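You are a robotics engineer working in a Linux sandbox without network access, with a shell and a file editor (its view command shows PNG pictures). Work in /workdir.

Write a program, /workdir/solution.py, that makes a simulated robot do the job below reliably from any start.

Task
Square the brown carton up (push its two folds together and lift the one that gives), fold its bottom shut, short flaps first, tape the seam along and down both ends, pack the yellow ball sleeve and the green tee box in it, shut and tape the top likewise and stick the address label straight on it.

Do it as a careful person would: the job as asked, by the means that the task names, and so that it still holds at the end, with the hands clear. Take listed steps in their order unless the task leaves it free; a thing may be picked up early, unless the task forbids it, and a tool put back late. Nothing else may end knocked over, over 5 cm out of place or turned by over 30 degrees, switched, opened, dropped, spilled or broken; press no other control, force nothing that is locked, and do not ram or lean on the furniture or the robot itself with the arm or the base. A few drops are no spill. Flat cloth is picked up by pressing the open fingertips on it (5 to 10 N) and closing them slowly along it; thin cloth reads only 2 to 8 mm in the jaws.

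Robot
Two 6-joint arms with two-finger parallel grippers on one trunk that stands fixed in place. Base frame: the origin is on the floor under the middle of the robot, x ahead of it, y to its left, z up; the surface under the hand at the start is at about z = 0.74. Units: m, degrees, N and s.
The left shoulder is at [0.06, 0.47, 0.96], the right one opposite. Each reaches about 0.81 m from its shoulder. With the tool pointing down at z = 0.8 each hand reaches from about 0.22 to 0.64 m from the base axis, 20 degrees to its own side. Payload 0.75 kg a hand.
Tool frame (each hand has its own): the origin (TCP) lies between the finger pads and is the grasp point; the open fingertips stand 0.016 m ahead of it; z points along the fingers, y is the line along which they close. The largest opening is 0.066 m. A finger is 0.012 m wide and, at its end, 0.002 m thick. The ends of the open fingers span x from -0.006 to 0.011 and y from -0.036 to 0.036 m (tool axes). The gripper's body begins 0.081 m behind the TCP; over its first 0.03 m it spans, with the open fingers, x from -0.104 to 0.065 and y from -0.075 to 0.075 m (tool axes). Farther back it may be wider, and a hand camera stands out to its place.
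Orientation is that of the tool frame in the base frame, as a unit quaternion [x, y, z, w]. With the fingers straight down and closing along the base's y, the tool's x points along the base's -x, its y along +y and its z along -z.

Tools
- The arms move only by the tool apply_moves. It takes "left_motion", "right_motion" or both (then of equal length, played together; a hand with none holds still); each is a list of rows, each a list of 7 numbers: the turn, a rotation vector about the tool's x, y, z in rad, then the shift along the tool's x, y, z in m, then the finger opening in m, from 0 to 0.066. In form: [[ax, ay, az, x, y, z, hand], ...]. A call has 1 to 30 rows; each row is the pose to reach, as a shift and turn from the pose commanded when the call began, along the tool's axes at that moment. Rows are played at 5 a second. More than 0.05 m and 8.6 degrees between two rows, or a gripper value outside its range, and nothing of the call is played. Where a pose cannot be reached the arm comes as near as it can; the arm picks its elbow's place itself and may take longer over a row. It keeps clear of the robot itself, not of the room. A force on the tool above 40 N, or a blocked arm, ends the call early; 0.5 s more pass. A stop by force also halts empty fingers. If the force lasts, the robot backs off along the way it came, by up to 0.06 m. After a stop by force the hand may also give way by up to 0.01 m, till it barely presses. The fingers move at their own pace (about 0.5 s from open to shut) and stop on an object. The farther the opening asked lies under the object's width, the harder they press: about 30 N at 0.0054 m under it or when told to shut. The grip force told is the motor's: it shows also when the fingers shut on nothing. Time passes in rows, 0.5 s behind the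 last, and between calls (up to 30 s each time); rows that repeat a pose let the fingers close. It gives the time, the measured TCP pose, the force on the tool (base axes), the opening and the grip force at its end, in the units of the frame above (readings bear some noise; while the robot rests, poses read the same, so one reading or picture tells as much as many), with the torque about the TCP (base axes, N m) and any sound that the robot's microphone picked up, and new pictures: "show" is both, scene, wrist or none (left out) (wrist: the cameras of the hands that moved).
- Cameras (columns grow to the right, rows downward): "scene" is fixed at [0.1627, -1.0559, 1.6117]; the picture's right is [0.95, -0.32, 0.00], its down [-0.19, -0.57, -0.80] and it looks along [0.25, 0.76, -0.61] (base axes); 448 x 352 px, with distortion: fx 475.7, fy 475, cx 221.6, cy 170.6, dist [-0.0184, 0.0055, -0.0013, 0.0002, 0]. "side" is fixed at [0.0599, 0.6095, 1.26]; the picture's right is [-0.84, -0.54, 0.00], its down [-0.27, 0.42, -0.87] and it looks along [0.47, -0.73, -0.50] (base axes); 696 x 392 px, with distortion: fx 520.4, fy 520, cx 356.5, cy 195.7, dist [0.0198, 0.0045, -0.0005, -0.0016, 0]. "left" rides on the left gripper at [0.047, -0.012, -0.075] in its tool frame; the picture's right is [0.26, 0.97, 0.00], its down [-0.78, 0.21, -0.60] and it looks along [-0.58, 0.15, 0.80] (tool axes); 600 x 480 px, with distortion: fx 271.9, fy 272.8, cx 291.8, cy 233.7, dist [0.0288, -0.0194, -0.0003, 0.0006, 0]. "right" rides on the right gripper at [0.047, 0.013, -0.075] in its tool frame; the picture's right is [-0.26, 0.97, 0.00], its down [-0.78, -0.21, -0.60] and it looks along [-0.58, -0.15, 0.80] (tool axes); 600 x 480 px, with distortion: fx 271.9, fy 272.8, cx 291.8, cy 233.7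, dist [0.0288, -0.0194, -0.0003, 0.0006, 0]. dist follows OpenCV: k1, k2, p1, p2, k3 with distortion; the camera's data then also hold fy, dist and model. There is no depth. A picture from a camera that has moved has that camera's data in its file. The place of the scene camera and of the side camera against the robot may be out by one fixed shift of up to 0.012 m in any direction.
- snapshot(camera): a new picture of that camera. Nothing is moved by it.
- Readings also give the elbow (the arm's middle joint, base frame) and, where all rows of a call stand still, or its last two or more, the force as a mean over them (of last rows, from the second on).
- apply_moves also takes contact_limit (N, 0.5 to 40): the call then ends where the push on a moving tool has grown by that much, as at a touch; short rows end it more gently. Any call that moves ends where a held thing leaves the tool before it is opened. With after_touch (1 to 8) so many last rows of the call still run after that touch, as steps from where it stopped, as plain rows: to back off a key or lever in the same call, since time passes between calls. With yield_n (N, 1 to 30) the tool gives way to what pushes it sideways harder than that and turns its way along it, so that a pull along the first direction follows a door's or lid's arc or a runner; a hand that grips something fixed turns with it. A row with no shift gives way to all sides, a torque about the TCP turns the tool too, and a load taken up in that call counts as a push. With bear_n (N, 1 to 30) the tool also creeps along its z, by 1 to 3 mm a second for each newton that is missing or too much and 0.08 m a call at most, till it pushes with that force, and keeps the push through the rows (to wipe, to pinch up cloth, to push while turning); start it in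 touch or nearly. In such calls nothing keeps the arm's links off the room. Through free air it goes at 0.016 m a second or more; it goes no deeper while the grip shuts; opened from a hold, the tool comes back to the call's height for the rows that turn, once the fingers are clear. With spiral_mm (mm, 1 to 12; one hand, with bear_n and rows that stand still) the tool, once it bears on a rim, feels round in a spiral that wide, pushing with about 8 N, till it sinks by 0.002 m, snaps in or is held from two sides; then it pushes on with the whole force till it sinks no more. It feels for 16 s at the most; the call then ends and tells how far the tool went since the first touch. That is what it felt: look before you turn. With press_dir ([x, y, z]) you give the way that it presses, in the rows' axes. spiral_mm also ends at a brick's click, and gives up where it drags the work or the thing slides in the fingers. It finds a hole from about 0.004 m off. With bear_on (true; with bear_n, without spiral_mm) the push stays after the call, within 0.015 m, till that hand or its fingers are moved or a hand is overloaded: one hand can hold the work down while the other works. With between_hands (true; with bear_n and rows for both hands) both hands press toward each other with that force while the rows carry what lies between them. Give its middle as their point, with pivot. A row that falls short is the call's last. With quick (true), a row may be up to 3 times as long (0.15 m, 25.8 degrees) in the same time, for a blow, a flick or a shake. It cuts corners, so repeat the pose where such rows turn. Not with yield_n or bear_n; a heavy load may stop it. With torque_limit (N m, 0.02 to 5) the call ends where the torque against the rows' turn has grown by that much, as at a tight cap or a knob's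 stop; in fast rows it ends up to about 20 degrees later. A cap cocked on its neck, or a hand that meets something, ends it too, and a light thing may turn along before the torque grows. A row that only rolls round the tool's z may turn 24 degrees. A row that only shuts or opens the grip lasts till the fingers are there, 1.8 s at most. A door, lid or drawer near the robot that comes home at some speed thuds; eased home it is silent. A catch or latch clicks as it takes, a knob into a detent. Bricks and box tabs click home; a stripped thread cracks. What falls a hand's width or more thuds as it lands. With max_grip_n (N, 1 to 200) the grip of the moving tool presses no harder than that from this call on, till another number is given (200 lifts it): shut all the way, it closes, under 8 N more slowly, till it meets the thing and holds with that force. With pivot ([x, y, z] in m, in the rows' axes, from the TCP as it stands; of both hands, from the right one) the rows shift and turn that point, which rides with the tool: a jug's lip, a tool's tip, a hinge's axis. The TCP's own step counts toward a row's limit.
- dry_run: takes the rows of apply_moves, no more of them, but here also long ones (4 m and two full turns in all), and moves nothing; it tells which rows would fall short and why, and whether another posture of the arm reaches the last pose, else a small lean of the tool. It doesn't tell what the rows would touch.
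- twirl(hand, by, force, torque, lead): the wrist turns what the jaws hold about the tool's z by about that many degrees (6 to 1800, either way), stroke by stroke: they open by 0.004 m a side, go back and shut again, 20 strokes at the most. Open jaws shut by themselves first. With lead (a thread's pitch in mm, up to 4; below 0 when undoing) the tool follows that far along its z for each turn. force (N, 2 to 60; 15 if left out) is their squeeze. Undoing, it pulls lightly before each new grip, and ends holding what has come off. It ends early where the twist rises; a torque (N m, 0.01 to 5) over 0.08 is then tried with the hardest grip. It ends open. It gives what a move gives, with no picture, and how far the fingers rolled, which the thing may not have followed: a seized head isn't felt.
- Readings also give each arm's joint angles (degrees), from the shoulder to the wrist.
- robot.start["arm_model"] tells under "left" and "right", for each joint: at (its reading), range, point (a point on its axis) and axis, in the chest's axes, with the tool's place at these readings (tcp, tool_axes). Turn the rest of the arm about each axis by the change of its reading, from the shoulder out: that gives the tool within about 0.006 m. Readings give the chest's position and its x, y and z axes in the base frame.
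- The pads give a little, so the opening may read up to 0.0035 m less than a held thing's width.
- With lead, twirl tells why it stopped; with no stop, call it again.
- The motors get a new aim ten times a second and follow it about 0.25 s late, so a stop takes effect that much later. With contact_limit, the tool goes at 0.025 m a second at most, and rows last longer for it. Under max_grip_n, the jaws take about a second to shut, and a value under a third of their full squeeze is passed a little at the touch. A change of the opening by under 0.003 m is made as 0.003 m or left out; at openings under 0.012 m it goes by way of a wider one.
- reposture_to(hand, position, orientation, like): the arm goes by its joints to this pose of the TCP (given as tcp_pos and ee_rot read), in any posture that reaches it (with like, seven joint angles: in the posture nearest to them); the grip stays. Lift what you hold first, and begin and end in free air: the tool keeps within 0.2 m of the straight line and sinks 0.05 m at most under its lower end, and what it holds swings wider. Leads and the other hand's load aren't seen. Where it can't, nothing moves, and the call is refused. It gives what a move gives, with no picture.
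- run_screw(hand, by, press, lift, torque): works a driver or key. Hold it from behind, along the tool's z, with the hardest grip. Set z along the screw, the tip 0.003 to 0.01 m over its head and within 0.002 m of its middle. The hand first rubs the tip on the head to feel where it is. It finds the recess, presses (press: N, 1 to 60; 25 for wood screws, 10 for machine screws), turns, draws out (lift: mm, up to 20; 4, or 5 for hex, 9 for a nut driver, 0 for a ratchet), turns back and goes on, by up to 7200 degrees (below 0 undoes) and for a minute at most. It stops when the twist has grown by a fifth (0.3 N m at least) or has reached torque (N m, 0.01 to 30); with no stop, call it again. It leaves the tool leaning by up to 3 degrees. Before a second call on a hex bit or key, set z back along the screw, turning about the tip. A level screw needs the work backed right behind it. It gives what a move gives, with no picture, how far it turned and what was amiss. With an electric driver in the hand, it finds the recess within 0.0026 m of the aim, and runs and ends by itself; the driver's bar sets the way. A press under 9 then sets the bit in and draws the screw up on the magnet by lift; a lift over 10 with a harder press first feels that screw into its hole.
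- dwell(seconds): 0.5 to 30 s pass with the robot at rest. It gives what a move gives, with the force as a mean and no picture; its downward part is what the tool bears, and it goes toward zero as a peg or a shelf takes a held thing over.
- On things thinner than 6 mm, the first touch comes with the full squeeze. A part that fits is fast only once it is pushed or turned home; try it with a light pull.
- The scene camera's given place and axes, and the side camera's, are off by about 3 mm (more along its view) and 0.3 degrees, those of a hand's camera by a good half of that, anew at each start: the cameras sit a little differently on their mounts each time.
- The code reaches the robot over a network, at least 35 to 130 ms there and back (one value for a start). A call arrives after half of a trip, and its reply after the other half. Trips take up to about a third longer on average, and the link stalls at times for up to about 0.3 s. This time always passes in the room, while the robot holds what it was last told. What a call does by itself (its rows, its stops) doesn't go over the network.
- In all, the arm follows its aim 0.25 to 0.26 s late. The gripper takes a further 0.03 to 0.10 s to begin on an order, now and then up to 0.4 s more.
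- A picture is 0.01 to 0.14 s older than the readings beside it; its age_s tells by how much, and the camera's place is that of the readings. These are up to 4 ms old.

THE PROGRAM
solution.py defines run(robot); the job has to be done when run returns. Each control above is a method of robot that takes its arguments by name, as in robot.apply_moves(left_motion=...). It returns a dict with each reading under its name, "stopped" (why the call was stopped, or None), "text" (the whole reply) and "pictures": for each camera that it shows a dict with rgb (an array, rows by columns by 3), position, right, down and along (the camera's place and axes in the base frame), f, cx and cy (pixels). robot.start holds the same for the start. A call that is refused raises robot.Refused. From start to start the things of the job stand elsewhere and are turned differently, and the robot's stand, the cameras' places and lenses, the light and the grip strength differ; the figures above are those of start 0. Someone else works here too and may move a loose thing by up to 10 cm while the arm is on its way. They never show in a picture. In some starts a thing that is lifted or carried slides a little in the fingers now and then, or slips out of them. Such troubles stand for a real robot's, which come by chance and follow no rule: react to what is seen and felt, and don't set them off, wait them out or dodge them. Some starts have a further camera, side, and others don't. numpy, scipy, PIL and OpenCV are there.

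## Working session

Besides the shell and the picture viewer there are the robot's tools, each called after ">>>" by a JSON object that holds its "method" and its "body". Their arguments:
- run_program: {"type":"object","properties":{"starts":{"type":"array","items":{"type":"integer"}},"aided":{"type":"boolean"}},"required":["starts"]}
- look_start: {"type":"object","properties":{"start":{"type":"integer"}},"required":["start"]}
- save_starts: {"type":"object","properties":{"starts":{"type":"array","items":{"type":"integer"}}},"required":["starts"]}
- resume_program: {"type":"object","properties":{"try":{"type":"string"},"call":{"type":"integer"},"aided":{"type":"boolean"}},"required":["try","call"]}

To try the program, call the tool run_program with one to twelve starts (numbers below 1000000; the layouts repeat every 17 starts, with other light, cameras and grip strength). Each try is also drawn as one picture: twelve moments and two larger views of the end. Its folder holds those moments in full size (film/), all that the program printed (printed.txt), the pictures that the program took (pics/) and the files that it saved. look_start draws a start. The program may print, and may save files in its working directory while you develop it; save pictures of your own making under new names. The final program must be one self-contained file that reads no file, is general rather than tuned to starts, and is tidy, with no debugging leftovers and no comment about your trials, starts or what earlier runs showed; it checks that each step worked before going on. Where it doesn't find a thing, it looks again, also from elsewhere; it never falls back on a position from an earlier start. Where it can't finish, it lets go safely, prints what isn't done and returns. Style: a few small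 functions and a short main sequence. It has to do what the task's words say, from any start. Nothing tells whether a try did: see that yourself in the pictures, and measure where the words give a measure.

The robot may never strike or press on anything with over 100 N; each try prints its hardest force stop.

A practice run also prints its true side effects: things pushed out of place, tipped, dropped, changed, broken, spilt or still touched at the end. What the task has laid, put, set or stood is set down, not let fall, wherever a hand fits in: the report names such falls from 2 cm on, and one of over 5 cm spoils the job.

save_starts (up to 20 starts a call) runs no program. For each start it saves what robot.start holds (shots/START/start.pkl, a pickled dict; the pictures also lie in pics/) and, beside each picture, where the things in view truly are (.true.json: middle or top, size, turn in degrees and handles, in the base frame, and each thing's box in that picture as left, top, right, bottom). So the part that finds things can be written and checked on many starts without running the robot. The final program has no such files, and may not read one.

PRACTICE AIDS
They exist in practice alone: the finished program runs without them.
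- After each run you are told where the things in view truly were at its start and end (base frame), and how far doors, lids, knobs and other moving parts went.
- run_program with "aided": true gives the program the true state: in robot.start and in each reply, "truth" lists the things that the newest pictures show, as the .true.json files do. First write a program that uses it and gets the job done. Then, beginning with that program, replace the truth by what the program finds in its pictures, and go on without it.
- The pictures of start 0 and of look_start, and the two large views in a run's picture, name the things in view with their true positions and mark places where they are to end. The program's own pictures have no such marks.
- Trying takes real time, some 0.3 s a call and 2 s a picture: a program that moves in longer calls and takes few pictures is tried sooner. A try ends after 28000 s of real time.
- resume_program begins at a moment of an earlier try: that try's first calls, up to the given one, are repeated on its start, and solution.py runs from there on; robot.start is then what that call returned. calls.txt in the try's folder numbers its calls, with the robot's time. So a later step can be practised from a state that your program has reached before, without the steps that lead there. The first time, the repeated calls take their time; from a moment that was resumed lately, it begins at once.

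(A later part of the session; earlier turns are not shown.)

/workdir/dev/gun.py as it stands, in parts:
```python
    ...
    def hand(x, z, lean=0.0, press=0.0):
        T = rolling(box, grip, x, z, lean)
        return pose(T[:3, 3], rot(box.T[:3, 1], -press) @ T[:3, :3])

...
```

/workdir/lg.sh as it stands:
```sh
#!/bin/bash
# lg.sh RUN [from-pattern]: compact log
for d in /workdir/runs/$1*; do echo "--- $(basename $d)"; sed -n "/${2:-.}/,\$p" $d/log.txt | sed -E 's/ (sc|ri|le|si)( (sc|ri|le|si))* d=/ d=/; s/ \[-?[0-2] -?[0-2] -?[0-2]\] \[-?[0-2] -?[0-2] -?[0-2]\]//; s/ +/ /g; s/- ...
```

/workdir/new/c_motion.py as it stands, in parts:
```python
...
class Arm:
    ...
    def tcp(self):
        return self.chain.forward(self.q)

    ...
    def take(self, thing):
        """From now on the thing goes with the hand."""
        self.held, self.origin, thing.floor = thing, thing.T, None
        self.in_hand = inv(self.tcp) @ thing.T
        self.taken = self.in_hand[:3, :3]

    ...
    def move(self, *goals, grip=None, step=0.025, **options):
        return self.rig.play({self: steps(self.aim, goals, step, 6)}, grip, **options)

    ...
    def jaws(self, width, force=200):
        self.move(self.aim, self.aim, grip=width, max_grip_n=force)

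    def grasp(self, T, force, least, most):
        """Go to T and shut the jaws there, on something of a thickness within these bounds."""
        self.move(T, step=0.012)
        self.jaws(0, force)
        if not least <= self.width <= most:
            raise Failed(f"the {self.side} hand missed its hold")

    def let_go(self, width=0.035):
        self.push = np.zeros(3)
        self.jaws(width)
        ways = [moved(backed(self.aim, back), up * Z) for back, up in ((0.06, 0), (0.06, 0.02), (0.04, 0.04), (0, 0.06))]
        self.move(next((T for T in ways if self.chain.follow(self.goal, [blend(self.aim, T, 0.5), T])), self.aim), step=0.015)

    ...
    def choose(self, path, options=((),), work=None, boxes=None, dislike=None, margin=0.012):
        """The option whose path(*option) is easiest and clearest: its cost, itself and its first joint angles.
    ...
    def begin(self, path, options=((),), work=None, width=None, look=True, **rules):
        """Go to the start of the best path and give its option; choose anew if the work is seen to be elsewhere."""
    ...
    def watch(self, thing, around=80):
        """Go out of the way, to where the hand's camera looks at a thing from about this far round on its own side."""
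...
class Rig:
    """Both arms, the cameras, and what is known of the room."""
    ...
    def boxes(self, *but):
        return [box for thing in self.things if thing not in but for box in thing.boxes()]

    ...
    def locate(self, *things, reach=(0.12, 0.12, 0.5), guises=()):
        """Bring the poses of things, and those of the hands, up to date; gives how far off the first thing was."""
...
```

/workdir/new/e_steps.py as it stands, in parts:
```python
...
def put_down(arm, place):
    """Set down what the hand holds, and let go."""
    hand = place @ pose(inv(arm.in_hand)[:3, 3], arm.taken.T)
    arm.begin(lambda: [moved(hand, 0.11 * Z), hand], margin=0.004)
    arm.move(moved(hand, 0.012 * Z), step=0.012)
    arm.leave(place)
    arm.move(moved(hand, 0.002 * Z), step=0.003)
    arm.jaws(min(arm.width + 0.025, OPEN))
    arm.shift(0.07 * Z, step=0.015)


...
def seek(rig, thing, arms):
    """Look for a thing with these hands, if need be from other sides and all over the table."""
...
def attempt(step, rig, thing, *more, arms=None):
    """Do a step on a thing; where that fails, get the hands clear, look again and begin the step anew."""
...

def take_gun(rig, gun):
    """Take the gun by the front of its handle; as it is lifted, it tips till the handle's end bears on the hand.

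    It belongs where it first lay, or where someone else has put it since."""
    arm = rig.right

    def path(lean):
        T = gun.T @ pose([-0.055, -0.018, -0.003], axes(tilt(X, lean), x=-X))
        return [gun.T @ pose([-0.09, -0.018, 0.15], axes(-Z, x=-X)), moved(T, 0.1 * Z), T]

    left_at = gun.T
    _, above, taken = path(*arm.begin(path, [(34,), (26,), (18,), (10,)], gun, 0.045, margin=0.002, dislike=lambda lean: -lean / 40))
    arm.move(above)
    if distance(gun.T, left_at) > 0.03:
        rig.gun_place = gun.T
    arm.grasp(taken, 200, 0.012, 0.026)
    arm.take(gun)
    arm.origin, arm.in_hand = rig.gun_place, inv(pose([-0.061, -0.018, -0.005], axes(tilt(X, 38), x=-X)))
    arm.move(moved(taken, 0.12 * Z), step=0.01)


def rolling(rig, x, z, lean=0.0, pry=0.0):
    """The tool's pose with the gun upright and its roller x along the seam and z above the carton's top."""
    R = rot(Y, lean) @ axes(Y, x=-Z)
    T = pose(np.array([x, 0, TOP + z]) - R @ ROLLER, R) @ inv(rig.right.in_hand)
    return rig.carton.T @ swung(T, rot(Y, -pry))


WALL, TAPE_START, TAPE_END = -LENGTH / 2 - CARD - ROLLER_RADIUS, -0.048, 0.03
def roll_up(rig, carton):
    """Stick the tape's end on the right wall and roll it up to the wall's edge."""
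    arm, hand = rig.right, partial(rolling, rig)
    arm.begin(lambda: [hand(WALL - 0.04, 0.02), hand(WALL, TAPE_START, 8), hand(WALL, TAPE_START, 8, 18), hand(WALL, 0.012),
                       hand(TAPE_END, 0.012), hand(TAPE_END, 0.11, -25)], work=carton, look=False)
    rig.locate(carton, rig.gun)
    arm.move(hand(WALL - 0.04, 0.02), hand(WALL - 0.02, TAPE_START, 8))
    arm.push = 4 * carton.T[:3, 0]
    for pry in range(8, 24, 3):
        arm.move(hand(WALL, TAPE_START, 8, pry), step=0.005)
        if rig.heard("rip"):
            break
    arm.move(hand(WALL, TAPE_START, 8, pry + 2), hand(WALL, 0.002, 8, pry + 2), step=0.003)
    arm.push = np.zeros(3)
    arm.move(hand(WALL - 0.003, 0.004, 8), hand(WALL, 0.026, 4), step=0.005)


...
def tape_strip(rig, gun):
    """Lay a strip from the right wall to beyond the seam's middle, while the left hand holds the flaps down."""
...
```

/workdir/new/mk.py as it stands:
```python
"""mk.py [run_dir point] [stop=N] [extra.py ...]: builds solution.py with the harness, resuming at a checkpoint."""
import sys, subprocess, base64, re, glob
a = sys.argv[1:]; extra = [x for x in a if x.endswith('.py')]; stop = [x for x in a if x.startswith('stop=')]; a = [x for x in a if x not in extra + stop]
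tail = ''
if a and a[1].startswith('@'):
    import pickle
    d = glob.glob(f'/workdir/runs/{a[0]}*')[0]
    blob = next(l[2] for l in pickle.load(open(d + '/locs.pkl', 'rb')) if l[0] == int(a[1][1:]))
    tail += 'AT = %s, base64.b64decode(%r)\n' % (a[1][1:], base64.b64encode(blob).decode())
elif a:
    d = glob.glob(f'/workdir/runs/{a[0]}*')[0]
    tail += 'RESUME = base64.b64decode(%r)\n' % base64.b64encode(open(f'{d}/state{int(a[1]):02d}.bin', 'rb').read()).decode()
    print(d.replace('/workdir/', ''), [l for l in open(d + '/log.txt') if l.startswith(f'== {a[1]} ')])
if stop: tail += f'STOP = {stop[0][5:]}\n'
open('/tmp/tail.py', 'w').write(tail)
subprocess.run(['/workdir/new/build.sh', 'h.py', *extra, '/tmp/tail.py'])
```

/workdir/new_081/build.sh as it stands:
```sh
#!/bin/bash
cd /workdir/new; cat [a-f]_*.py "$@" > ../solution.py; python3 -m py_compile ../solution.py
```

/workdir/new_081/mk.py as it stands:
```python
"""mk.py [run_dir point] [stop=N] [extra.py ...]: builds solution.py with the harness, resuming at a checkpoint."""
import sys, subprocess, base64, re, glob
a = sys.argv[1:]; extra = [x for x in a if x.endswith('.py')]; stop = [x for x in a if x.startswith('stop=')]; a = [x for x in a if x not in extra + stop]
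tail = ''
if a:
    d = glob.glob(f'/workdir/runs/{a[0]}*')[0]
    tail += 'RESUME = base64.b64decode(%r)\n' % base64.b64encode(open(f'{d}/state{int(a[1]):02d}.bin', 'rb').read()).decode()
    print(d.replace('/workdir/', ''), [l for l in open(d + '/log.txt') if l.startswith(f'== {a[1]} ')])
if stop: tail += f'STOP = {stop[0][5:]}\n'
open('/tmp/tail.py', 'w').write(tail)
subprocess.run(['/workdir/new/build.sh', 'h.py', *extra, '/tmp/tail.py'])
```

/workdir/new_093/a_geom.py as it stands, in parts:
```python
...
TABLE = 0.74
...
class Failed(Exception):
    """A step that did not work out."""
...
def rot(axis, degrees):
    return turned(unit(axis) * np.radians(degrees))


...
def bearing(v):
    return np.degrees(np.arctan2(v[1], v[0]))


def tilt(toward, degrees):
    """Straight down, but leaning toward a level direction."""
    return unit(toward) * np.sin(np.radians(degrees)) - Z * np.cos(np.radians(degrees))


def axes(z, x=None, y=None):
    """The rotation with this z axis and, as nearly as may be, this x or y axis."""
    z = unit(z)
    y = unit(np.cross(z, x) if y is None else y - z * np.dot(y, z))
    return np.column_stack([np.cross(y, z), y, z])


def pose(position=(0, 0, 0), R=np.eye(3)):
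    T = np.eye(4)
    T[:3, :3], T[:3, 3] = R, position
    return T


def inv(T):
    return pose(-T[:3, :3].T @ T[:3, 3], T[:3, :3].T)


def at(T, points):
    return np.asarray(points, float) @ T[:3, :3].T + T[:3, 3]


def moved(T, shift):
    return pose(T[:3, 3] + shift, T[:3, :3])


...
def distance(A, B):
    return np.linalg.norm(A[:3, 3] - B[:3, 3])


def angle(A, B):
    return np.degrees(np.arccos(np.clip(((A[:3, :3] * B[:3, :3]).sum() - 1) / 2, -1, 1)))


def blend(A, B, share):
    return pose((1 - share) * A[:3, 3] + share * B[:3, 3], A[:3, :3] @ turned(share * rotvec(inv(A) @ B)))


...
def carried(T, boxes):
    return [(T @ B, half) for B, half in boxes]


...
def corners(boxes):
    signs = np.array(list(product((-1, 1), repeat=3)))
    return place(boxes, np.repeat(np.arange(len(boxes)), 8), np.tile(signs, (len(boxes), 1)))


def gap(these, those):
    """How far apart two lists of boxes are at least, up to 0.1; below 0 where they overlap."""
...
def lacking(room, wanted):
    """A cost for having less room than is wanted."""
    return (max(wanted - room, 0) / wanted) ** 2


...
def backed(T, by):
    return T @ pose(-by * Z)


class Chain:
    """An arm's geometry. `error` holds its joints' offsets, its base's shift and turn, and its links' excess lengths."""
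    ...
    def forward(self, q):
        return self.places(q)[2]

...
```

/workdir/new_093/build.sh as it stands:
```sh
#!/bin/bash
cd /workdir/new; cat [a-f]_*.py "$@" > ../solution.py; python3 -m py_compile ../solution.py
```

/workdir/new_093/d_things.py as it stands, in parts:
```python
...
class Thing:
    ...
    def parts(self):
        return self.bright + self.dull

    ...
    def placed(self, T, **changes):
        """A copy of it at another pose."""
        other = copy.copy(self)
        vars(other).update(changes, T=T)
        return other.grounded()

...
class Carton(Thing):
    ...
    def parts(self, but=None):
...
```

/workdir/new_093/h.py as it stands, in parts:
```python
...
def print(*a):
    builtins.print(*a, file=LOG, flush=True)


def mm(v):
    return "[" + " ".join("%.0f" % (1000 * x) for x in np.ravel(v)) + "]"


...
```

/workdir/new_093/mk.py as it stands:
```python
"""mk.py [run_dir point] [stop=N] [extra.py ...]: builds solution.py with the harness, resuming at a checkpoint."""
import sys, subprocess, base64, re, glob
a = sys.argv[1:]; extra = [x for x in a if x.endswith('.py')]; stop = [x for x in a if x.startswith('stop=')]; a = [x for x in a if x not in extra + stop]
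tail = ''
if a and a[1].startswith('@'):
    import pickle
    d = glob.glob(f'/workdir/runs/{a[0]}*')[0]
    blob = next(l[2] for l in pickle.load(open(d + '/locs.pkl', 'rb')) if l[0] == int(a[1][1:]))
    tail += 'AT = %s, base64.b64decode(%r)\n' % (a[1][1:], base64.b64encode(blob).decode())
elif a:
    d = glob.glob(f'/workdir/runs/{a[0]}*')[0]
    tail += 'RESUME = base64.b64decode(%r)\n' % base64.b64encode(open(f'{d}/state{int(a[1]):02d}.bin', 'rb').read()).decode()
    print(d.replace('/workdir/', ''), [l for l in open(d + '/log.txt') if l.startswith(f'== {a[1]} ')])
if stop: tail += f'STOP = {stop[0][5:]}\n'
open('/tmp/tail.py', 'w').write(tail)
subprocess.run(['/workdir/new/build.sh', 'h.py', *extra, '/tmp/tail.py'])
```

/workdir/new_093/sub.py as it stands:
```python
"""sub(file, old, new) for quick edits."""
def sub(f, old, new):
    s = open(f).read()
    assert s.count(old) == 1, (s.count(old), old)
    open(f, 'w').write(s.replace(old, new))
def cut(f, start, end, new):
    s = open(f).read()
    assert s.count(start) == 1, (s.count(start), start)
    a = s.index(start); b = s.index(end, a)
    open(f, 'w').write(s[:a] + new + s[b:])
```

```bash
cd /workdir/new; cat > ed.py <<'EOF'
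from sub import *
cut('e_steps.py', 'def take_gun', 'def rolling', '''def on_handle(lean, roll=0.0):
    """The tool's pose in the gun's frame, with the jaws over the front of the handle."""
    return pose([-0.055, -0.018, abs(roll) / 7000 - 0.003], rot(X, roll) @ axes(tilt(X, lean), x=-X))


def take_gun(rig, gun):
    """Take the gun by its handle; as it is lifted, it tips till the handle's end bears on the hand.

    It belongs where it first lay, or where someone else has put it since."""
    arm, left_at = rig.right, gun.T

    def path(lean, roll, glance):
        T = gun.T @ on_handle(lean, roll)
        look = gun.T @ on_handle(glance, roll) @ pose([0.035, 0, -0.153])
        return [look, moved(T, 0.1 * gun.T[:3, :3] @ rot(X, roll) @ Z), T]

    grips = product((34, 26, 18, 10, 0, -10), (0, -20, 20, -35, 35), (0, 30))
    _, above, taken = path(*arm.begin(path, grips, gun, 0.045, margin=0.002,
                                      dislike=lambda lean, roll, glance: abs(roll) / 20 + glance / 30 - lean / 40))
    arm.move(above)
    if distance(gun.T, left_at) > 0.03:
        rig.gun_place = gun.T
    arm.grasp(taken, 200, 0.012, 0.034)
    arm.take(gun)
    if distance(gun.T, rig.gun_place) > 0.03 or angle(gun.T, rig.gun_place) > 20:
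        arm.taken = on_handle(26)[:3, :3].T
    arm.origin, arm.in_hand = rig.gun_place, inv(moved(on_handle(38), [-0.006, 0, -0.002]))
    arm.move(moved(taken, 0.12 * Z), step=0.01)


''')
EOF
python3 ed.py
cat > x1.py <<'EOF'

def job(rig):
    rig.locate(rig.gun, reach=(0.3, 0.3, np.pi))
    rig.right.watch(rig.carton)
    attempt(tape_strip, rig, rig.gun, arms=[rig.right])
    seek(rig, rig.gun, [rig.right])
EOF
python3 mk.py 093_start44 @712 x1.py
```

```text
(no output)
```

>>> {"method": "resume_program", "body": {"try": "runs/093_start44", "call": 712, "aided": true}}

```text
start 44: the program ran to its end; ended at 1050 s after 153 calls; force stops 2, the hardest at 44 N; side effects: mail carton back bottom is still touched; mail carton front bottom is still touched; mail gun is still touched; picture: runs/097_start44/film.png
truly, at the start (base frame, m): brown carton middle [0.44, -0.148, 0.742], turned -81.0 degrees; yellow ball sleeve middle [0.368, 0.134, 0.763], turned 90.0 degrees; brown carton inside top [0.396, -0.155, 0.818], turned -81.0 degrees; green tee box middle [0.479, 0.145, 0.755], turned 175.0 degrees; address label middle [0.586, 0.138, 0.815], turned -73.0 degrees; brown carton left bottom flap middle [0.352, -0.131, 0.748], turned to 0.0 degrees (shut 90.0, open 0.0); brown carton front bottom flap middle [0.353, -0.162, 0.742], turned to 0.0 degrees (shut 90.0, open 0.0); brown carton left wall middle [0.436, -0.118, 0.748], turned to 2.0 degrees (shut 90.0, open 0.0); brown carton back bottom flap middle [0.376, -0.31, 0.751], turned to 0.0 degrees (shut 90.0, open 0.0); brown carton back wall middle [0.463, -0.296, 0.751], turned to 178.0 degrees (shut 90.0, open 0.0); brown carton right bottom flap middle [0.384,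 -0.339, 0.744], turned to -0.0 degrees (shut 90.0, open 0.0); brown carton right wall middle [0.468, -0.326, 0.744], turned to 2.0 degrees (shut 90.0, open 0.0); brown carton left top flap middle [0.52, -0.105, 0.748], turned to 0.0 degrees (shut 90.0, open 0.0); brown carton front top flap middle [0.528, -0.134, 0.742], turned to 0.0 degrees (shut 90.0, open 0.0); brown carton back top flap middle [0.551, -0.282, 0.751], turned to 0.0 degrees (shut 90.0, open 0.0); label feeder middle [0.62, 0.148, 0.777], turned -73.0 degrees
truly, at the end (base frame, m): brown carton middle [0.494, 0.015, 0.866], turned 93.0 degrees; yellow ball sleeve middle [0.484, 0.397, 0.763], turned 180.0 degrees; brown carton inside top [0.417, 0.01, 0.911], turned 93.0 degrees; green tee box middle [0.546, 0.309, 0.755], turned -180.0 degrees; address label middle [0.586, 0.138, 0.815], turned -73.0 degrees; brown carton back bottom flap middle [0.378, 0.008, 0.917], turned to 89.7 degrees (shut 90.0, open 0.0); brown carton front bottom flap middle [0.456, 0.013, 0.917], turned to 89.7 degrees (shut 90.0, open 0.0); red tape gun middle [0.426, -0.132, 1.073], turned -177.0 degrees; brown carton back wall middle [0.34, 0.006, 0.866], turned to 90.0 degrees (shut 90.0, open 0.0); brown carton left bottom flap middle [0.421, -0.058, 0.913], turned to 89.7 degrees (shut 90.0, open 0.0); brown carton left wall middle [0.423, -0.096, 0.866], turned to 90.0 degrees (shut 90.0, open 0.0); brown carton back top flap middle [0.341, 0.006, 0.778], turned to 0.7 degrees (shut 90.0, open 0.0); brown carton front top flap middle [0.493, 0.015, 0.778], turned to 0.4 degrees (shut 90.0, open 0.0); brown carton left top flap middle [0.423, -0.096, 0.782], turned to -0.0 degrees (shut 90.0, open 0.0); label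 feeder middle [0.62, 0.148, 0.777], turned -73.0 degrees
truly, parts that move: brown carton left bottom flap turns from 90 (shut) to 0 (open) degrees: 0 at the start, -5.7 to 101.2 on the way, 89.7 at the end; brown carton front bottom flap turns from 90 (shut) to 0 (open) degrees: 0 at the start, -1.8 to 90.3 on the way, 89.7 at the end; brown carton left wall turns from 90 (shut) to 0 (open) degrees: 2 at the start, 2 to 133.9 on the way, 90 at the end; brown carton back bottom flap turns from 90 (shut) to 0 (open) degrees: 0 at the start, -2.3 to 90.3 on the way, 89.7 at the end; brown carton back wall turns from 90 (shut) to 0 (open) degrees: 178 at the start, 46.1 to 178 on the way, 90 at the end; brown carton right bottom flap turns from 90 (shut) to 0 (open) degrees: -0 at the start, -0.1 to 172 on the way, 90.6 at the end; brown carton right wall turns from 90 (shut) to 0 (open) degrees: 2 at the start, 2 to 133.9 on the way, 90 at the end; brown carton left top flap turns from 90 (shut) to 0 (open) degrees: 0 at the start, 0 to 0 on the way, -0 at the end
```

```bash
cd /workdir; ./lg.sh 097_start44
```

```text
--- 097_start44
 #717 see job tape gun 0.12 0.92 d=118 [694 -485] 118 err [1 0 0] 1 tilt 0
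== 1 tape_strip tape gun #719 t=881 cpu=1
 why: 1 of 60 options have postures
 why: 0.73 [-10, -35, 0] front tape gun 5 front furniture0 0
 why: 0.88 [-10, -35, 0] front tape gun 5 front furniture0 0
 #724 see tape_strip/take_gun tape gun 0.97 d=4 [695 -485] 117 err [2 0 0] 0 tilt 0
 r tape_strip/take_gun cost 2.81 [-10, -35, 0] [ -19 44 60 31 56 -154]
 #728 grasp r tape_strip/take_gun w=35.2 f=27
Beginning a step anew, as the right hand missed its hold.
 #730 STOP withdraw/let_go stopped in row 4 (right hand): the held thing left the tool; the commanded pose is now the measured one
 #735 see job tape gun 0.99 d=8 [690 -485] 116 err [2 -1 0] 1 tilt 0
 why: 2 of 60 options have postures
 why: 0.54 [-10, -35, 0] front tape gun 5 front furniture0 0
 why: 0.80 [-10, -35, 0] front tape gun 5 front furniture0 0
 #742 see tape_strip/take_gun tape gun 0.97 d=1 [690 -484] 116 err [2 0 0] 1 tilt 0
 r tape_strip/take_gun cost 2.62 [-10, -35, 0] [ -19 41 65 31 52 -153]
 #746 grasp r tape_strip/take_gun w=35.2 f=28
Beginning a step anew, as the right hand missed its hold.
 #748 STOP withdraw/let_go stopped in row 3 (right hand): the held thing left the tool; the commanded pose is now the measured one
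 #754 see job tape gun 0.98 d=5 [687 -483] 115 err [2 -1 0] 1 tilt 0
 why: 2 of 60 options have postures
 why: 0.44 [-10, -35, 0] front tape gun 5 front furniture0 0
 why: 0.74 [-10, -35, 0] front tape gun 5 front furniture0 0
 #761 see tape_strip/take_gun tape gun 0.98 d=2 [687 -482] 114 err [2 0 0] 0 tilt 0
 r tape_strip/take_gun cost 2.52 [-10, -35, 0] [ -19 40 68 31 51 -153]
 #765 grasp r tape_strip/take_gun w=35.0 f=28
Beginning a step anew, as the right hand missed its hold.
 #767 STOP withdraw/let_go stopped in row 4 (right hand): the held thing left the tool; the commanded pose is now the measured one
 #773 see job tape gun 0.98 d=8 [683 -481] 113 err [2 -1 0] 1 tilt 0
 why: 2 of 60 options have postures
 why: 0.33 [-10, -35, 0] front tape gun 5 front furniture0 0
 why: 0.65 [0, -35, 0] front tape gun 5 front furniture0 2
 #780 see tape_strip/take_gun tape gun 0.96 d=3 [684 -481] 112 err [3 -1 0] 0 tilt 0
 r tape_strip/take_gun cost 2.40 [-10, -35, 0] [ -19 37 72 31 48 -151]
 #784 grasp r tape_strip/take_gun w=34.8 f=28
Beginning a step anew, as the right hand missed its hold.
 #786 STOP withdraw/let_go stopped in row 3 (right hand): the held thing left the tool; the commanded pose is now the measured one
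 #792 see job tape gun 0.99 d=6 [680 -479] 111 err [2 -1 0] 1 tilt 0
 why: 4 of 60 options have postures
 why: 0.25 [-10, -35, 0] front tape gun 5 front furniture0 0
 why: 0.49 [0, -35, 0] front tape gun 5 front furniture0 2
 #799 see tape_strip/take_gun tape gun 0.93 d=3 [681 -479] 110 err [3 -1 0] 0 tilt 0
 r tape_strip/take_gun cost 2.32 [0, -35, 0] [ -18 36 75 30 46 -150]
 #803 grasp r tape_strip/take_gun w=35.0 f=28
Beginning a step anew, as the right hand missed its hold.
 #805 STOP withdraw/let_go stopped in row 4 (right hand): the held thing left the tool; the commanded pose is now the measured one
 #810 see job tape gun 0.98 d=10 [677 -479] 108 err [3 -1 0] 0 tilt 0
 why: 4 of 60 options have postures
 why: 0.18 [-10, -35, 0] front tape gun 5 front furniture0 0
 why: 0.33 [0, -35, 0] front tape gun 5 front furniture0 2
 #817 see tape_strip/take_gun tape gun 0.94 d=1 [677 -478] 108 err [3 0 0] 0 tilt 0
 r tape_strip/take_gun cost 2.16 [0, -35, 0] [ -18 33 80 30 42 -147]
 #821 grasp r tape_strip/take_gun w=35.2 f=28
Beginning a step anew, as the right hand missed its hold.
 #823 STOP withdraw/let_go stopped in row 4 (right hand): the held thing left the tool; the commanded pose is now the measured one
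 #828 see job tape gun 0.99 d=14 [670 -479] 105 err [2 -1 0] 0 tilt 0
 why: 6 of 60 options have postures
 why: 0.12 [-10, -35, 0] front tape gun 5 front furniture0 0
 why: 0.19 [0, -35, 0] front tape gun 5 front furniture0 1
 #836 see tape_strip/take_gun tape gun 0.9 d=2 [670 -478] 105 err [2 0 0] 0 tilt 0
 r tape_strip/take_gun cost 1.87 [-10, -20, 0] [ -13 43 54 10 66 -124]
 #840 grasp r tape_strip/take_gun w=28.0 f=28
 #842 press l job/tape_strip [0 0 0] [ 1. -2. 4.]
 r tape_strip/roll_up cost 0.18 [] [ 51 -9 99 -46 62 -118]
 #848 see tape_strip/roll_up 0.1 0.02 0.03 0.05 0.06 0.09 0.1 0.11 0.03 0.79 0.9 0.89 0.91 d=4 [410 -39] 89 sk 92 err [2 4 -1] -1 w90 b 90 91 90 90 err [-1 -1 1] dir 1 -1 grip [-72 -20 3] [ 
 #862 see tape_strip/roll_along 0.68 0.1 0.1 0.2 0.36 0.7 0.68 0.76 0.47 0.54 0.05 0.03 0.62 0.77 0.43 0.78 d=60 [422 12] 93 sk 91 err [4 3 0] 0 w90 b 90 91 90 90 err [3 -1 2] dir 1 2 grip [
 #865 press r tape_strip/roll_along [0 0 2] [-5. -6. -2.]
FAILED #865 <run_path>.Failed: the right hand cannot follow its path
```

```bash
cd /workdir; tail -9 runs/097_start44/log.txt | cut -c1-330; sed -n 838,866p runs/097_start44/calls.txt | cut -c1-200 | tr '\n' ';'; ls runs/097_start44/pics | grep png | tail -12 | tr '\n' ' '; cat mont.py
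```

```text
  r tape_strip/take_gun cost 1.87 [-10, -20, 0] [ -13   43   54   10   66 -124]
  #840 grasp r tape_strip/take_gun w=28.0 f=28
  #842 press l job/tape_strip [0 0 0] [ 1. -2.  4.]
  r tape_strip/roll_up cost 0.18 [] [  51   -9   99  -46   62 -118]
  #848 see tape_strip/roll_up carton 0.1 0.02 0.03 0.05 0.06 0.09 0.1 0.11 0.03 0.79 0.9 0.89 0.91 sc le si d=4 [-2 0 0] [0 0 0] [410 -39] 89 sk 92  err [2 4 -1] -1 w90 b 90 91 90 90 err [-1 -1 1] dir 1 -1 grip [-72 -20 3] [ 0.92  0.   -0.39]
  #862 see tape_strip/roll_along carton 0.68 0.1 0.1 0.2 0.36 0.7 0.68 0.76 0.47 0.54 0.05 0.03 0.62 0.77 0.43 0.78 sc ri le si d=60 [2 0 -0] [-0 0 0] [422 12] 93 sk 91  err [4 3 0] 0 w90 b 90 91 90 90 err [3 -1 2] dir 1 2 grip [-76 -19 1] [ 0.94 -0.   -0.35]
  #865 press r tape_strip/roll_along [0 0 2] [-5. -6. -2.]
FAILED #865 <run_path>.Failed: the right hand cannot follow its path

838 1007.7 s apply_moves;839 1010.0 s apply_moves;840 1011.2 s apply_moves;841 1014.2 s apply_moves;842 1015.1 s apply_moves;843 1016.1 s reposture_to;844 1018.1 s reposture_to;845 1019.1 s dwell;846 1019.2 s snapshot;847 1019.2 s snapshot;848 1019.3 s snapshot;849 1024.4 s apply_moves;850 1026.0 s apply_moves;851 1026.7 s apply_moves;852 1027.6 s apply_moves;853 1028.3 s apply_moves;854 1029.1 s apply_moves;855 1029.8 s apply_moves;856 1034.0 s apply_moves;857 1036.6 s apply_moves;858 1037.6 s dwell;859 1037.7 s snapshot;860 1037.7 s snapshot;861 1037.8 s snapshot;862 1037.9 s snapshot;863 1048.3 s apply_moves;864 1049.2 s apply_moves;865 1050.2 s apply_moves;879_right.png 880_side.png 886_scene.png 887_right.png 888_side.png 898_scene.png 899_left.png 900_side.png 911_scene.png 912_right.png 913_left.png 914_side.png import sys, cv2, numpy as np
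def mont(files, out, cols=4, scale=1.0):
    ims=[cv2.imread(f) for f in files]
    ims=[cv2.resize(i,None,fx=scale,fy=scale,interpolation=cv2.INTER_CUBIC if scale>1 else cv2.INTER_AREA) for i in ims]
    h=max(i.shape[0] for i in ims); w=max(i.shape[1] for i in ims)
    rows=(len(ims)+cols-1)//cols
    M=np.zeros((rows*h,cols*w,3),np.uint8)
    for k,i in enumerate(ims):
        r,c=divmod(k,cols)
        M[r*h:r*h+i.shape[0],c*w:c*w+i.shape[1]]=i
        cv2.putText(M,'/'.join(files[k].split('/')[-3:])[-30:],(c*w+3,r*h+14),0,0.45,(0,0,255),1)
    cv2.imwrite(out,M)
if __name__=='__main__':
    mont(sys.argv[4:],sys.argv[1],int(sys.argv[2]),float(sys.argv[3]))
```

```bash
cd /workdir/runs/097_start44/pics; ls *.png | sort -n | tail -16 | tr '\n' ' '; python3 ../../../mont.py ../../../v/a.png 3 0.75 $(ls *.png | sort -n | tail -11 | grep -v scene | head -6)
```

```text
862_side.png 868_right.png 869_side.png 878_scene.png 879_right.png 880_side.png 886_scene.png 887_right.png 888_side.png 898_scene.png 899_left.png 900_side.png 911_scene.png 912_right.png 913_left.png 914_side.png 
```

View /workdir/v/a.png

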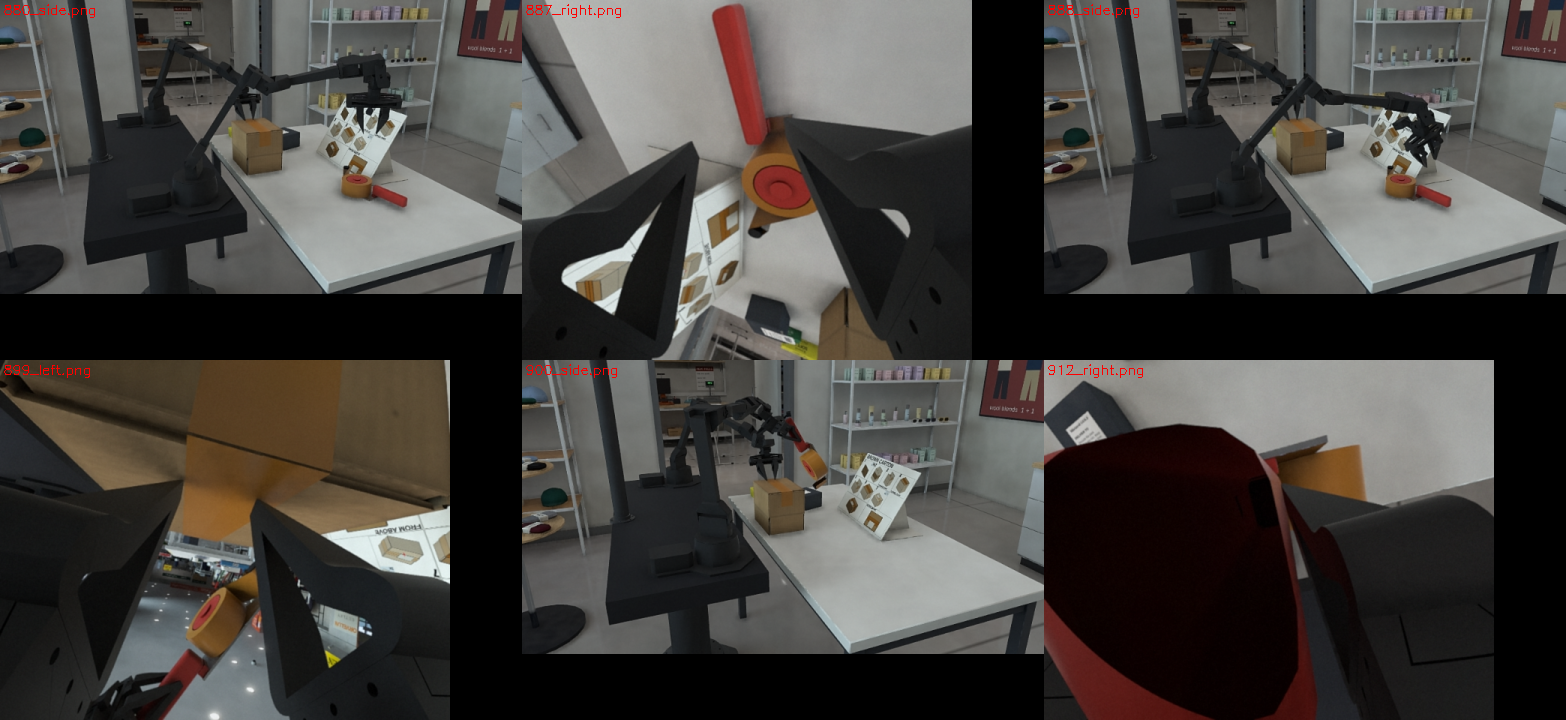

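```bash
cd /workdir; grep -n "^==\|see tape_strip" runs/093_start44/log.txt | sed -n 9,22p | cut -c1-70; cd new; cat > x1.py <<'EOF'

def job(rig):
    h0 = Rig.heard
    def h(rig, sound):
        r = h0(rig, sound); print("   heard", r, np.round(rig.last["right_wrist_force"]), np.round(rig.last["right_ft_torque"], 2), np.round(rig.last["left_wrist_force"]), mm(rig.left.tcp[:3, 3])); return r
    Rig.heard = h
    rig.locate(rig.carton, rig.gun)
    put_down(rig.right, rig.right.origin)
    rig.right.watch(rig.carton)
    tape_strip(rig, rig.gun)
EOF
```

```text
94:== 9 shut_long carton #468 t=600 cpu=102
103:== 10 tape its bottom #507 t=643 cpu=106
104:== 11 tape_strip tape gun #508 t=644 cpu=106
105:  #514 see tape_strip/take_gun tape gun 0.92 ri si d=3 [0 0 0] [-0
110:  #527 see tape_strip/roll_up carton 0.76 0.12 0.17 0.18 0.73 0.93
111:  #536 see tape_strip/roll_along carton 0.85 0.9 sc ri le si d=6 [
114:  #545 see tape_strip/roll_along carton 0.84 0.93 sc le si d=2 [0 
118:== 12 turn carton #566 t=716 cpu=112
131:== 13 hold_shut carton #646 t=796 cpu=129
136:== 14 tape_strip tape gun #658 t=808 cpu=130
137:  #663 see tape_strip/take_gun tape gun 0.92 ri si d=7 [0 0 0] [-0
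142:  #677 see tape_strip/roll_up carton 0.72 0.12 0.19 0.18 0.7 0.85 
143:  #686 see tape_strip/roll_along carton 0.68 0.04 0.1 0.18 0.77 0.
146:  #694 see tape_strip/roll_along carton 0.84 0.94 sc le si d=0 [1 
```

```bash
cd /workdir/new; python3 mk.py 093_start44 @545 x1.py
```

```text
(no output)
```

>>> {"method": "resume_program", "body": {"try": "runs/093_start44", "call": 545, "aided": true}}

```text
start 44: the program ran to its end; ended at 758 s after 51 calls; force stops 2, the hardest at 44 N; side effects: mail carton front bottom is still touched; picture: runs/098_start44/film.png
truly, at the start (base frame, m): brown carton middle [0.44, -0.148, 0.742], turned -81.0 degrees; yellow ball sleeve middle [0.368, 0.134, 0.763], turned 90.0 degrees; brown carton inside top [0.396, -0.155, 0.818], turned -81.0 degrees; green tee box middle [0.479, 0.145, 0.755], turned 175.0 degrees; address label middle [0.586, 0.138, 0.815], turned -73.0 degrees; brown carton left bottom flap middle [0.352, -0.131, 0.748], turned to 0.0 degrees (shut 90.0, open 0.0); brown carton front bottom flap middle [0.353, -0.162, 0.742], turned to 0.0 degrees (shut 90.0, open 0.0); brown carton left wall middle [0.436, -0.118, 0.748], turned to 2.0 degrees (shut 90.0, open 0.0); brown carton back bottom flap middle [0.376, -0.31, 0.751], turned to 0.0 degrees (shut 90.0, open 0.0); brown carton back wall middle [0.463, -0.296, 0.751], turned to 178.0 degrees (shut 90.0, open 0.0); brown carton right bottom flap middle [0.384, -0.339, 0.744], turned to -0.0 degrees (shut 90.0, open 0.0); brown carton right wall middle [0.468, -0.326, 0.744], turned to 2.0 degrees (shut 90.0, open 0.0); brown carton left top flap middle [0.52, -0.105, 0.748], turned to 0.0 degrees (shut 90.0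, open 0.0); brown carton front top flap middle [0.528, -0.134, 0.742], turned to 0.0 degrees (shut 90.0, open 0.0); brown carton back top flap middle [0.551, -0.282, 0.751], turned to 0.0 degrees (shut 90.0, open 0.0); label feeder middle [0.62, 0.148, 0.777], turned -73.0 degrees
truly, at the end (base frame, m): brown carton middle [0.328, -0.035, 0.866], turned -88.0 degrees; yellow ball sleeve middle [0.484, 0.397, 0.763], turned 180.0 degrees; brown carton inside top [0.405, -0.032, 0.911], turned -88.0 degrees; green tee box middle [0.546, 0.309, 0.755], turned -180.0 degrees; address label middle [0.586, 0.138, 0.815], turned -73.0 degrees; brown carton left bottom flap middle [0.403, 0.036, 0.913], turned to 89.7 degrees (shut 90.0, open 0.0); brown carton left wall middle [0.402, 0.075, 0.866], turned to 90.1 degrees (shut 90.0, open 0.0); brown carton back bottom flap middle [0.444, -0.031, 0.917], turned to 90.0 degrees (shut 90.0, open 0.0); brown carton front bottom flap middle [0.366, -0.034, 0.917], turned to 90.0 degrees (shut 90.0, open 0.0); red tape gun middle [0.56, -0.561, 0.769], turned -16.0 degrees; brown carton back wall middle [0.482, -0.029, 0.866], turned to 89.9 degrees (shut 90.0, open 0.0); brown carton right bottom flap middle [0.407, -0.101, 0.913], turned to 90.8 degrees (shut 90.0, open 0.0); brown carton back top flap middle [0.481, -0.029, 0.778], turned to 0.6 degrees (shut 90.0, open 0.0); brown carton front top flap middle [0.329, -0.035, 0.778], turned to 0.6 degrees (shut 90.0, open 0.0); brown carton right wall middle [0.409, -0.139, 0.866], turned to 90.1 degrees (shut 90.0, open 0.0); brown carton right top flap middle [0.408, -0.139, 0.782], turned to 0.3 degrees (shut 90.0, open 0.0)
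truly, parts that move: brown carton left bottom flap turns from 90 (shut) to 0 (open) degrees: 0 at the start, -5.7 to 101.2 on the way, 89.7 at the end; brown carton front bottom flap turns from 90 (shut) to 0 (open) degrees: 0 at the start, -1.8 to 90.3 on the way, 90 at the end; brown carton left wall turns from 90 (shut) to 0 (open) degrees: 2 at the start, 2 to 133.9 on the way, 90.1 at the end; brown carton back bottom flap turns from 90 (shut) to 0 (open) degrees: 0 at the start, -2.3 to 90.3 on the way, 90 at the end; brown carton back wall turns from 90 (shut) to 0 (open) degrees: 178 at the start, 46.1 to 178 on the way, 89.9 at the end; brown carton right bottom flap turns from 90 (shut) to 0 (open) degrees: -0 at the start, -0.1 to 172 on the way, 90.8 at the end; brown carton right wall turns from 90 (shut) to 0 (open) degrees: 2 at the start, 2 to 133.9 on the way, 90.1 at the end; brown carton left top flap turns from 90 (shut) to 0 (open) degrees: 0 at the start, 0 to 0 on the way, -0 at the end
```

```bash
cd /workdir; W=230 ./lg.sh 098_start44
```

```text
--- 098_start44
 #550 see job 0.87 0.94 d=4 [409 -31] 92 sk 92 err [4 0 0] 0 w90 b 90 91 90 90 err [5 0 5] dir -2 0 grip [-63 -13 0] [ 0.62 0.03 0.78]
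 r job/put_down cost 0.12 [] [-11 22 99 4 34 -12]
 #563 see tape_strip/take_gun tape gun 0.92 d=8 [630 -545] -4 err [3 1 0] 0 tilt 0
 r tape_strip/take_gun cost 0.57 [26, 0, 0] [-10 28 76 -1 76 -9]
 #567 grasp r tape_strip/take_gun w=21.6 f=28
 #569 press l job/tape_strip [0 0 1] [0. 0. 6.]
 r tape_strip/roll_up cost 0.17 [] [ 51 -8 99 -45 60 -121]
 #576 see tape_strip/roll_up 0.95 0.94 d=1 [408 -31] 92 sk 92 err [4 0 0] 0 w90 b 90 91 90 90 err [2 0 1] dir 0 -1 grip [-60 -17 -3] [ 0.63 0. 0.78]
 heard True [-2. -8. -4.] [-1.02 0.04 0.14] [0. 2. 7.] [414 46 936]
 #585 see tape_strip/roll_along 0.89 0.93 d=3 [408 -29] 92 sk 91 err [4 3 0] 0 w90 b 90 91 90 90 err [3 1 1] dir 1 0 grip [-65 -17 -3] [ 0.65 0.01 0.76]
 #587 press r tape_strip/roll_along [0 0 0] [0. 0. 5.]
 #589 move/play heard: snap
 #593 see tape_strip/roll_along 0.84 0.95 d=3 [408 -30] 92 sk 92 err [4 0 0] 0 w90 b 90 91 90 90 err [4 1 1] dir 1 0 grip [-66 -17 -2] [ 0.65 0.01 0.76]
 #596 STOP put_down/travel stopped (right hand): the held thing left the tool; the commanded pose is now the measured one
 r tape_strip/put_down cost 0.15 [] [-11 22 100 4 33 -13]
FAILED #596 <run_path>.Failed: the right arm was stopped on its way
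```

```bash
cd /workdir; sed -n '565,568p;593,597p' runs/098_start44/calls.txt | tr '\n' ';'; echo; sed -n '665,668p;694,697p' runs/093_start44/calls.txt | tr '\n' ';'; echo;  sed -n '516,519p;545,549p' runs/093_start44/calls.txt | tr '\n' ';'; cd new; cat > t1.py <<'EOF'
from rp import *
c = Chain('right'); g = inv(moved(on_handle(38), [-0.006, 0, -0.002]))
a, b = np.radians([[55.6,-0.7,81,-35,57,-109],[-11,22,99,4,34,-13]])
for s in np.linspace(0, 1, 11):
    T = c.forward(a + s * (b - a)); w = T[:3, :3].T @ (-4.4 * Z); r = at(g, [0.03, 0, 0])
    print('%.1f' % s, mm(T[:3, 3]), w.round(1), np.cross(r, w).round(2), mm((T @ g)[:3, 3]), round(bearing((T @ g)[:3, 0])))
EOF
python3 t1.py
```

```text
565 716.2 s apply_moves;566 718.5 s apply_moves;567 719.7 s apply_moves;568 722.9 s apply_moves;593 752.7 s snapshot;594 755.1 s reposture_to;595 756.6 s reposture_to;596 758.1 s reposture_to;
665 814.4 s apply_moves;666 816.8 s apply_moves;667 818.0 s apply_moves;668 821.1 s apply_moves;694 855.6 s snapshot;695 858.6 s reposture_to;696 861.0 s reposture_to;697 861.9 s apply_moves;
516 652.4 s apply_moves;517 654.7 s apply_moves;518 656.1 s apply_moves;519 659.3 s apply_moves;545 694.3 s snapshot;546 696.9 s reposture_to;547 698.4 s reposture_to;548 699.6 s reposture_to;549 702.0 s apply_moves;0.0 [412 -127 1194] [-3.2  1.6  2.6] [-0.04  0.03 -0.06] [405 -121 1131] 95
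0.1 [449 -152 1160] [-2.6  2.1  2.8] [-0.06  0.07 -0.11] [437 -137 1099] 96
0.2 [482 -184 1126] [-2.   2.5  3. ] [-0.08  0.12 -0.15] [469 -157 1069] 92
0.3 [512 -221 1092] [-1.3  2.7  3.2] [-0.08  0.17 -0.18] [501 -184 1042] 86
0.4 [537 -262 1060] [-0.6  2.7  3.4] [-0.08  0.22 -0.19] [532 -216 1016] 77
0.5 [557 -308 1027] [0.1 2.6 3.5] [-0.07  0.27 -0.2 ] [561 -255 991] 67
0.6 [570 -356 996] [0.7 2.3 3.7] [-0.05  0.31 -0.19] [587 -301 967] 55
0.7 [578 -406 966] [1.3 1.9 3.8] [-0.03  0.35 -0.16] [607 -354 944] 42
0.8 [579 -457 936] [1.6 1.3 3.9] [-0.    0.37 -0.13] [622 -413 920] 29
0.9 [573 -509 908] [1.8 0.8 3.9] [ 0.03  0.39 -0.09] [627 -476 896] 14
1.0 [561 -560 880] [1.9 0.2 4. ] [ 0.06  0.39 -0.05] [622 -543 871] -2
```

```bash
cd /workdir/new; cat > ed.py <<'EOF'
from sub import *
cut('e_steps.py', 'def on_handle', 'def rolling', '''def on_handle(lean, roll=0.0, k=1):
    """The tool's pose in the gun's frame, with the jaws over the front of the handle."""
    return pose([-0.055, -0.018, abs(roll) / 7000 - 0.003], rot(X, roll) @ axes(tilt(X, lean), y=k * Y))


TIPPED = inv(moved(on_handle(38), [-0.006, 0, -0.002]))


def fetch_gun(rig, gun):
    """Slide the gun along the table, by any hold on its handle, toward where it belongs."""
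    arm = rig.right

    def way(share):
        return [blend(gun.T, rig.gun_place, s) for s in np.linspace(0, share, 4)]

    def path(share, *grip):
        poses = [T @ on_handle(*grip) for T in way(share)]
        return [backed(poses[0], 0.1), *poses]

    def dislike(share, lean, roll, k):
        swept = [box for T in way(share)[1:] for box in gun.placed(T).boxes()]
        return lacking(gap(swept, rig.furniture[1:] + rig.boxes(gun)), 0.01) + abs(roll) / 100 - share

    option = arm.begin(path, product((0.3, 0.6, 1), (-20, 0, 20, 34), range(-40, 41, 20), (1, -1)), gun, 0.05, margin=0.002,
                       dislike=dislike)
    _, taken, *rest = path(*option)
    arm.grasp(taken, 200, 0.012, 0.04)
    arm.move(*rest, step=0.01)
    gun.T = way(option[0])[-1]
    with suppress(Failed):
        arm.jaws(0.05)
    arm.let_go(0.05)
    seek(rig, gun, [arm])


def take_gun(rig, gun):
    """Take the gun by its handle; as it is lifted, it tips till the handle's end bears on the hand.

    It belongs where it first lay, or where someone else has put it since."""
    arm, grips = rig.right, list(product((34, 26, 18, 10), (0, 25)))

    def path(lean, glance):
        return [gun.T @ on_handle(glance) @ pose([0.035, 0, -0.153]), moved(gun.T @ on_handle(lean), 0.1 * Z), gun.T @ on_handle(lean)]

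    for _ in range(3):
        if distance(gun.T, rig.gun_place) + angle(gun.T, rig.gun_place) / 700 > 0.03 and arm.choose(path, grips, gun, margin=0.002)[0] > 1.5:
            fetch_gun(rig, gun)
    left_at = gun.T
    _, above, taken = path(*arm.begin(path, grips, gun, 0.045, margin=0.002, dislike=lambda lean, glance: glance / 25 - lean / 40))
    arm.move(above)
    if distance(gun.T, left_at) > 0.03:
        rig.gun_place = gun.T
    arm.grasp(taken, 200, 0.012, 0.026)
    arm.take(gun)
    if distance(gun.T, rig.gun_place) > 0.03:
        arm.taken = on_handle(26)[:3, :3].T
    arm.origin, arm.in_hand = rig.gun_place, TIPPED
    arm.move(moved(taken, 0.12 * Z), step=0.01)


''')
sub('e_steps.py', '''    rig.locate(carton, rig.gun)
    arm.move(hand(WALL - 0.04, 0.02), hand(WALL - 0.02, TAPE_START, 8))
''', '''    rig.locate(carton, rig.gun)
    if angle(arm.in_hand, TIPPED) > 16:
        raise Failed("the gun has turned in the fingers")
    arm.move(hand(WALL - 0.04, 0.02), hand(WALL - 0.02, TAPE_START, 8))
''')
sub('e_steps.py', '''    arm.begin(lambda: [moved(hand, 0.11 * Z), hand], margin=0.004)
''', '''    hanging = TABLE - corners(carried(hand @ arm.in_hand, arm.held.parts()))[:, 2].min()
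    arm.begin(lambda: [moved(hand, max(0.11, hanging + 0.04) * Z), hand], margin=0.004)
''')
EOF
python3 ed.py
cat > x1.py <<'EOF'

def job(rig):
    rig.locate(rig.gun, reach=(0.3, 0.3, np.pi))
    rig.right.watch(rig.carton)
    attempt(tape_strip, rig, rig.gun, arms=[rig.right])
    seek(rig, rig.gun, [rig.right])
EOF
python3 mk.py 093_start44 @712 x1.py; grep -h "roll_up" ../runs/09[3]*/log.txt ../runs/08[6]*/log.txt | grep -o "grip .*" | sort | uniq | awk '{print}' | head -50 | tr '\n' ';'
```

```text
grip [-55 -15 -1] [ 0.51 -0.02 -0.86];grip [-55 -16 -2] [ 0.41 -0.02 -0.91];grip [-57 -16 -2] [ 0.59 -0.02 -0.81];grip [-57 -16 -2] [ 0.6  -0.02 -0.8 ];grip [-57 -17 -2] [ 0.61 -0.05 -0.79];grip [-57 -17 -5] [ 0.63 -0.01 -0.77];grip [-58 -16 -1] [ 0.62 -0.03 -0.78];grip [-58 -16 -3] [ 0.62 -0.01 -0.78];grip [-58 -19 -3] [ 0.62 -0.03 -0.79];grip [-58 -19 -4] [ 0.63 -0.03 -0.78];grip [-59 -15 -3] [ 0.62 -0.01 -0.79];grip [-59 -16 -2] [ 0.63 -0.03 -0.78];grip [-59 -16 -3] [ 0.62 -0.01 -0.78];grip [-59 -16 -3] [ 0.63 -0.02 -0.77];grip [-59 -17 -4] [ 0.62 -0.02 -0.78];grip [-60 -16 -3] [ 0.63 -0.03 -0.78];grip [-60 -17 -3] [ 0.62 -0.01 -0.78];grip [-60 -17 -5] [ 0.62 -0.02 -0.78];grip [-60 -18 -2] [ 0.63 -0.01 -0.78];grip [-60 -18 2] [ 0.64 -0.04 -0.77];grip [-61 -17 -4] [ 0.62 -0.03 -0.78];grip [-61 -20 -6] [ 0.52 -0.06 -0.85];grip [-62 -18 -1] [ 0.66 -0.02 -0.75];
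```

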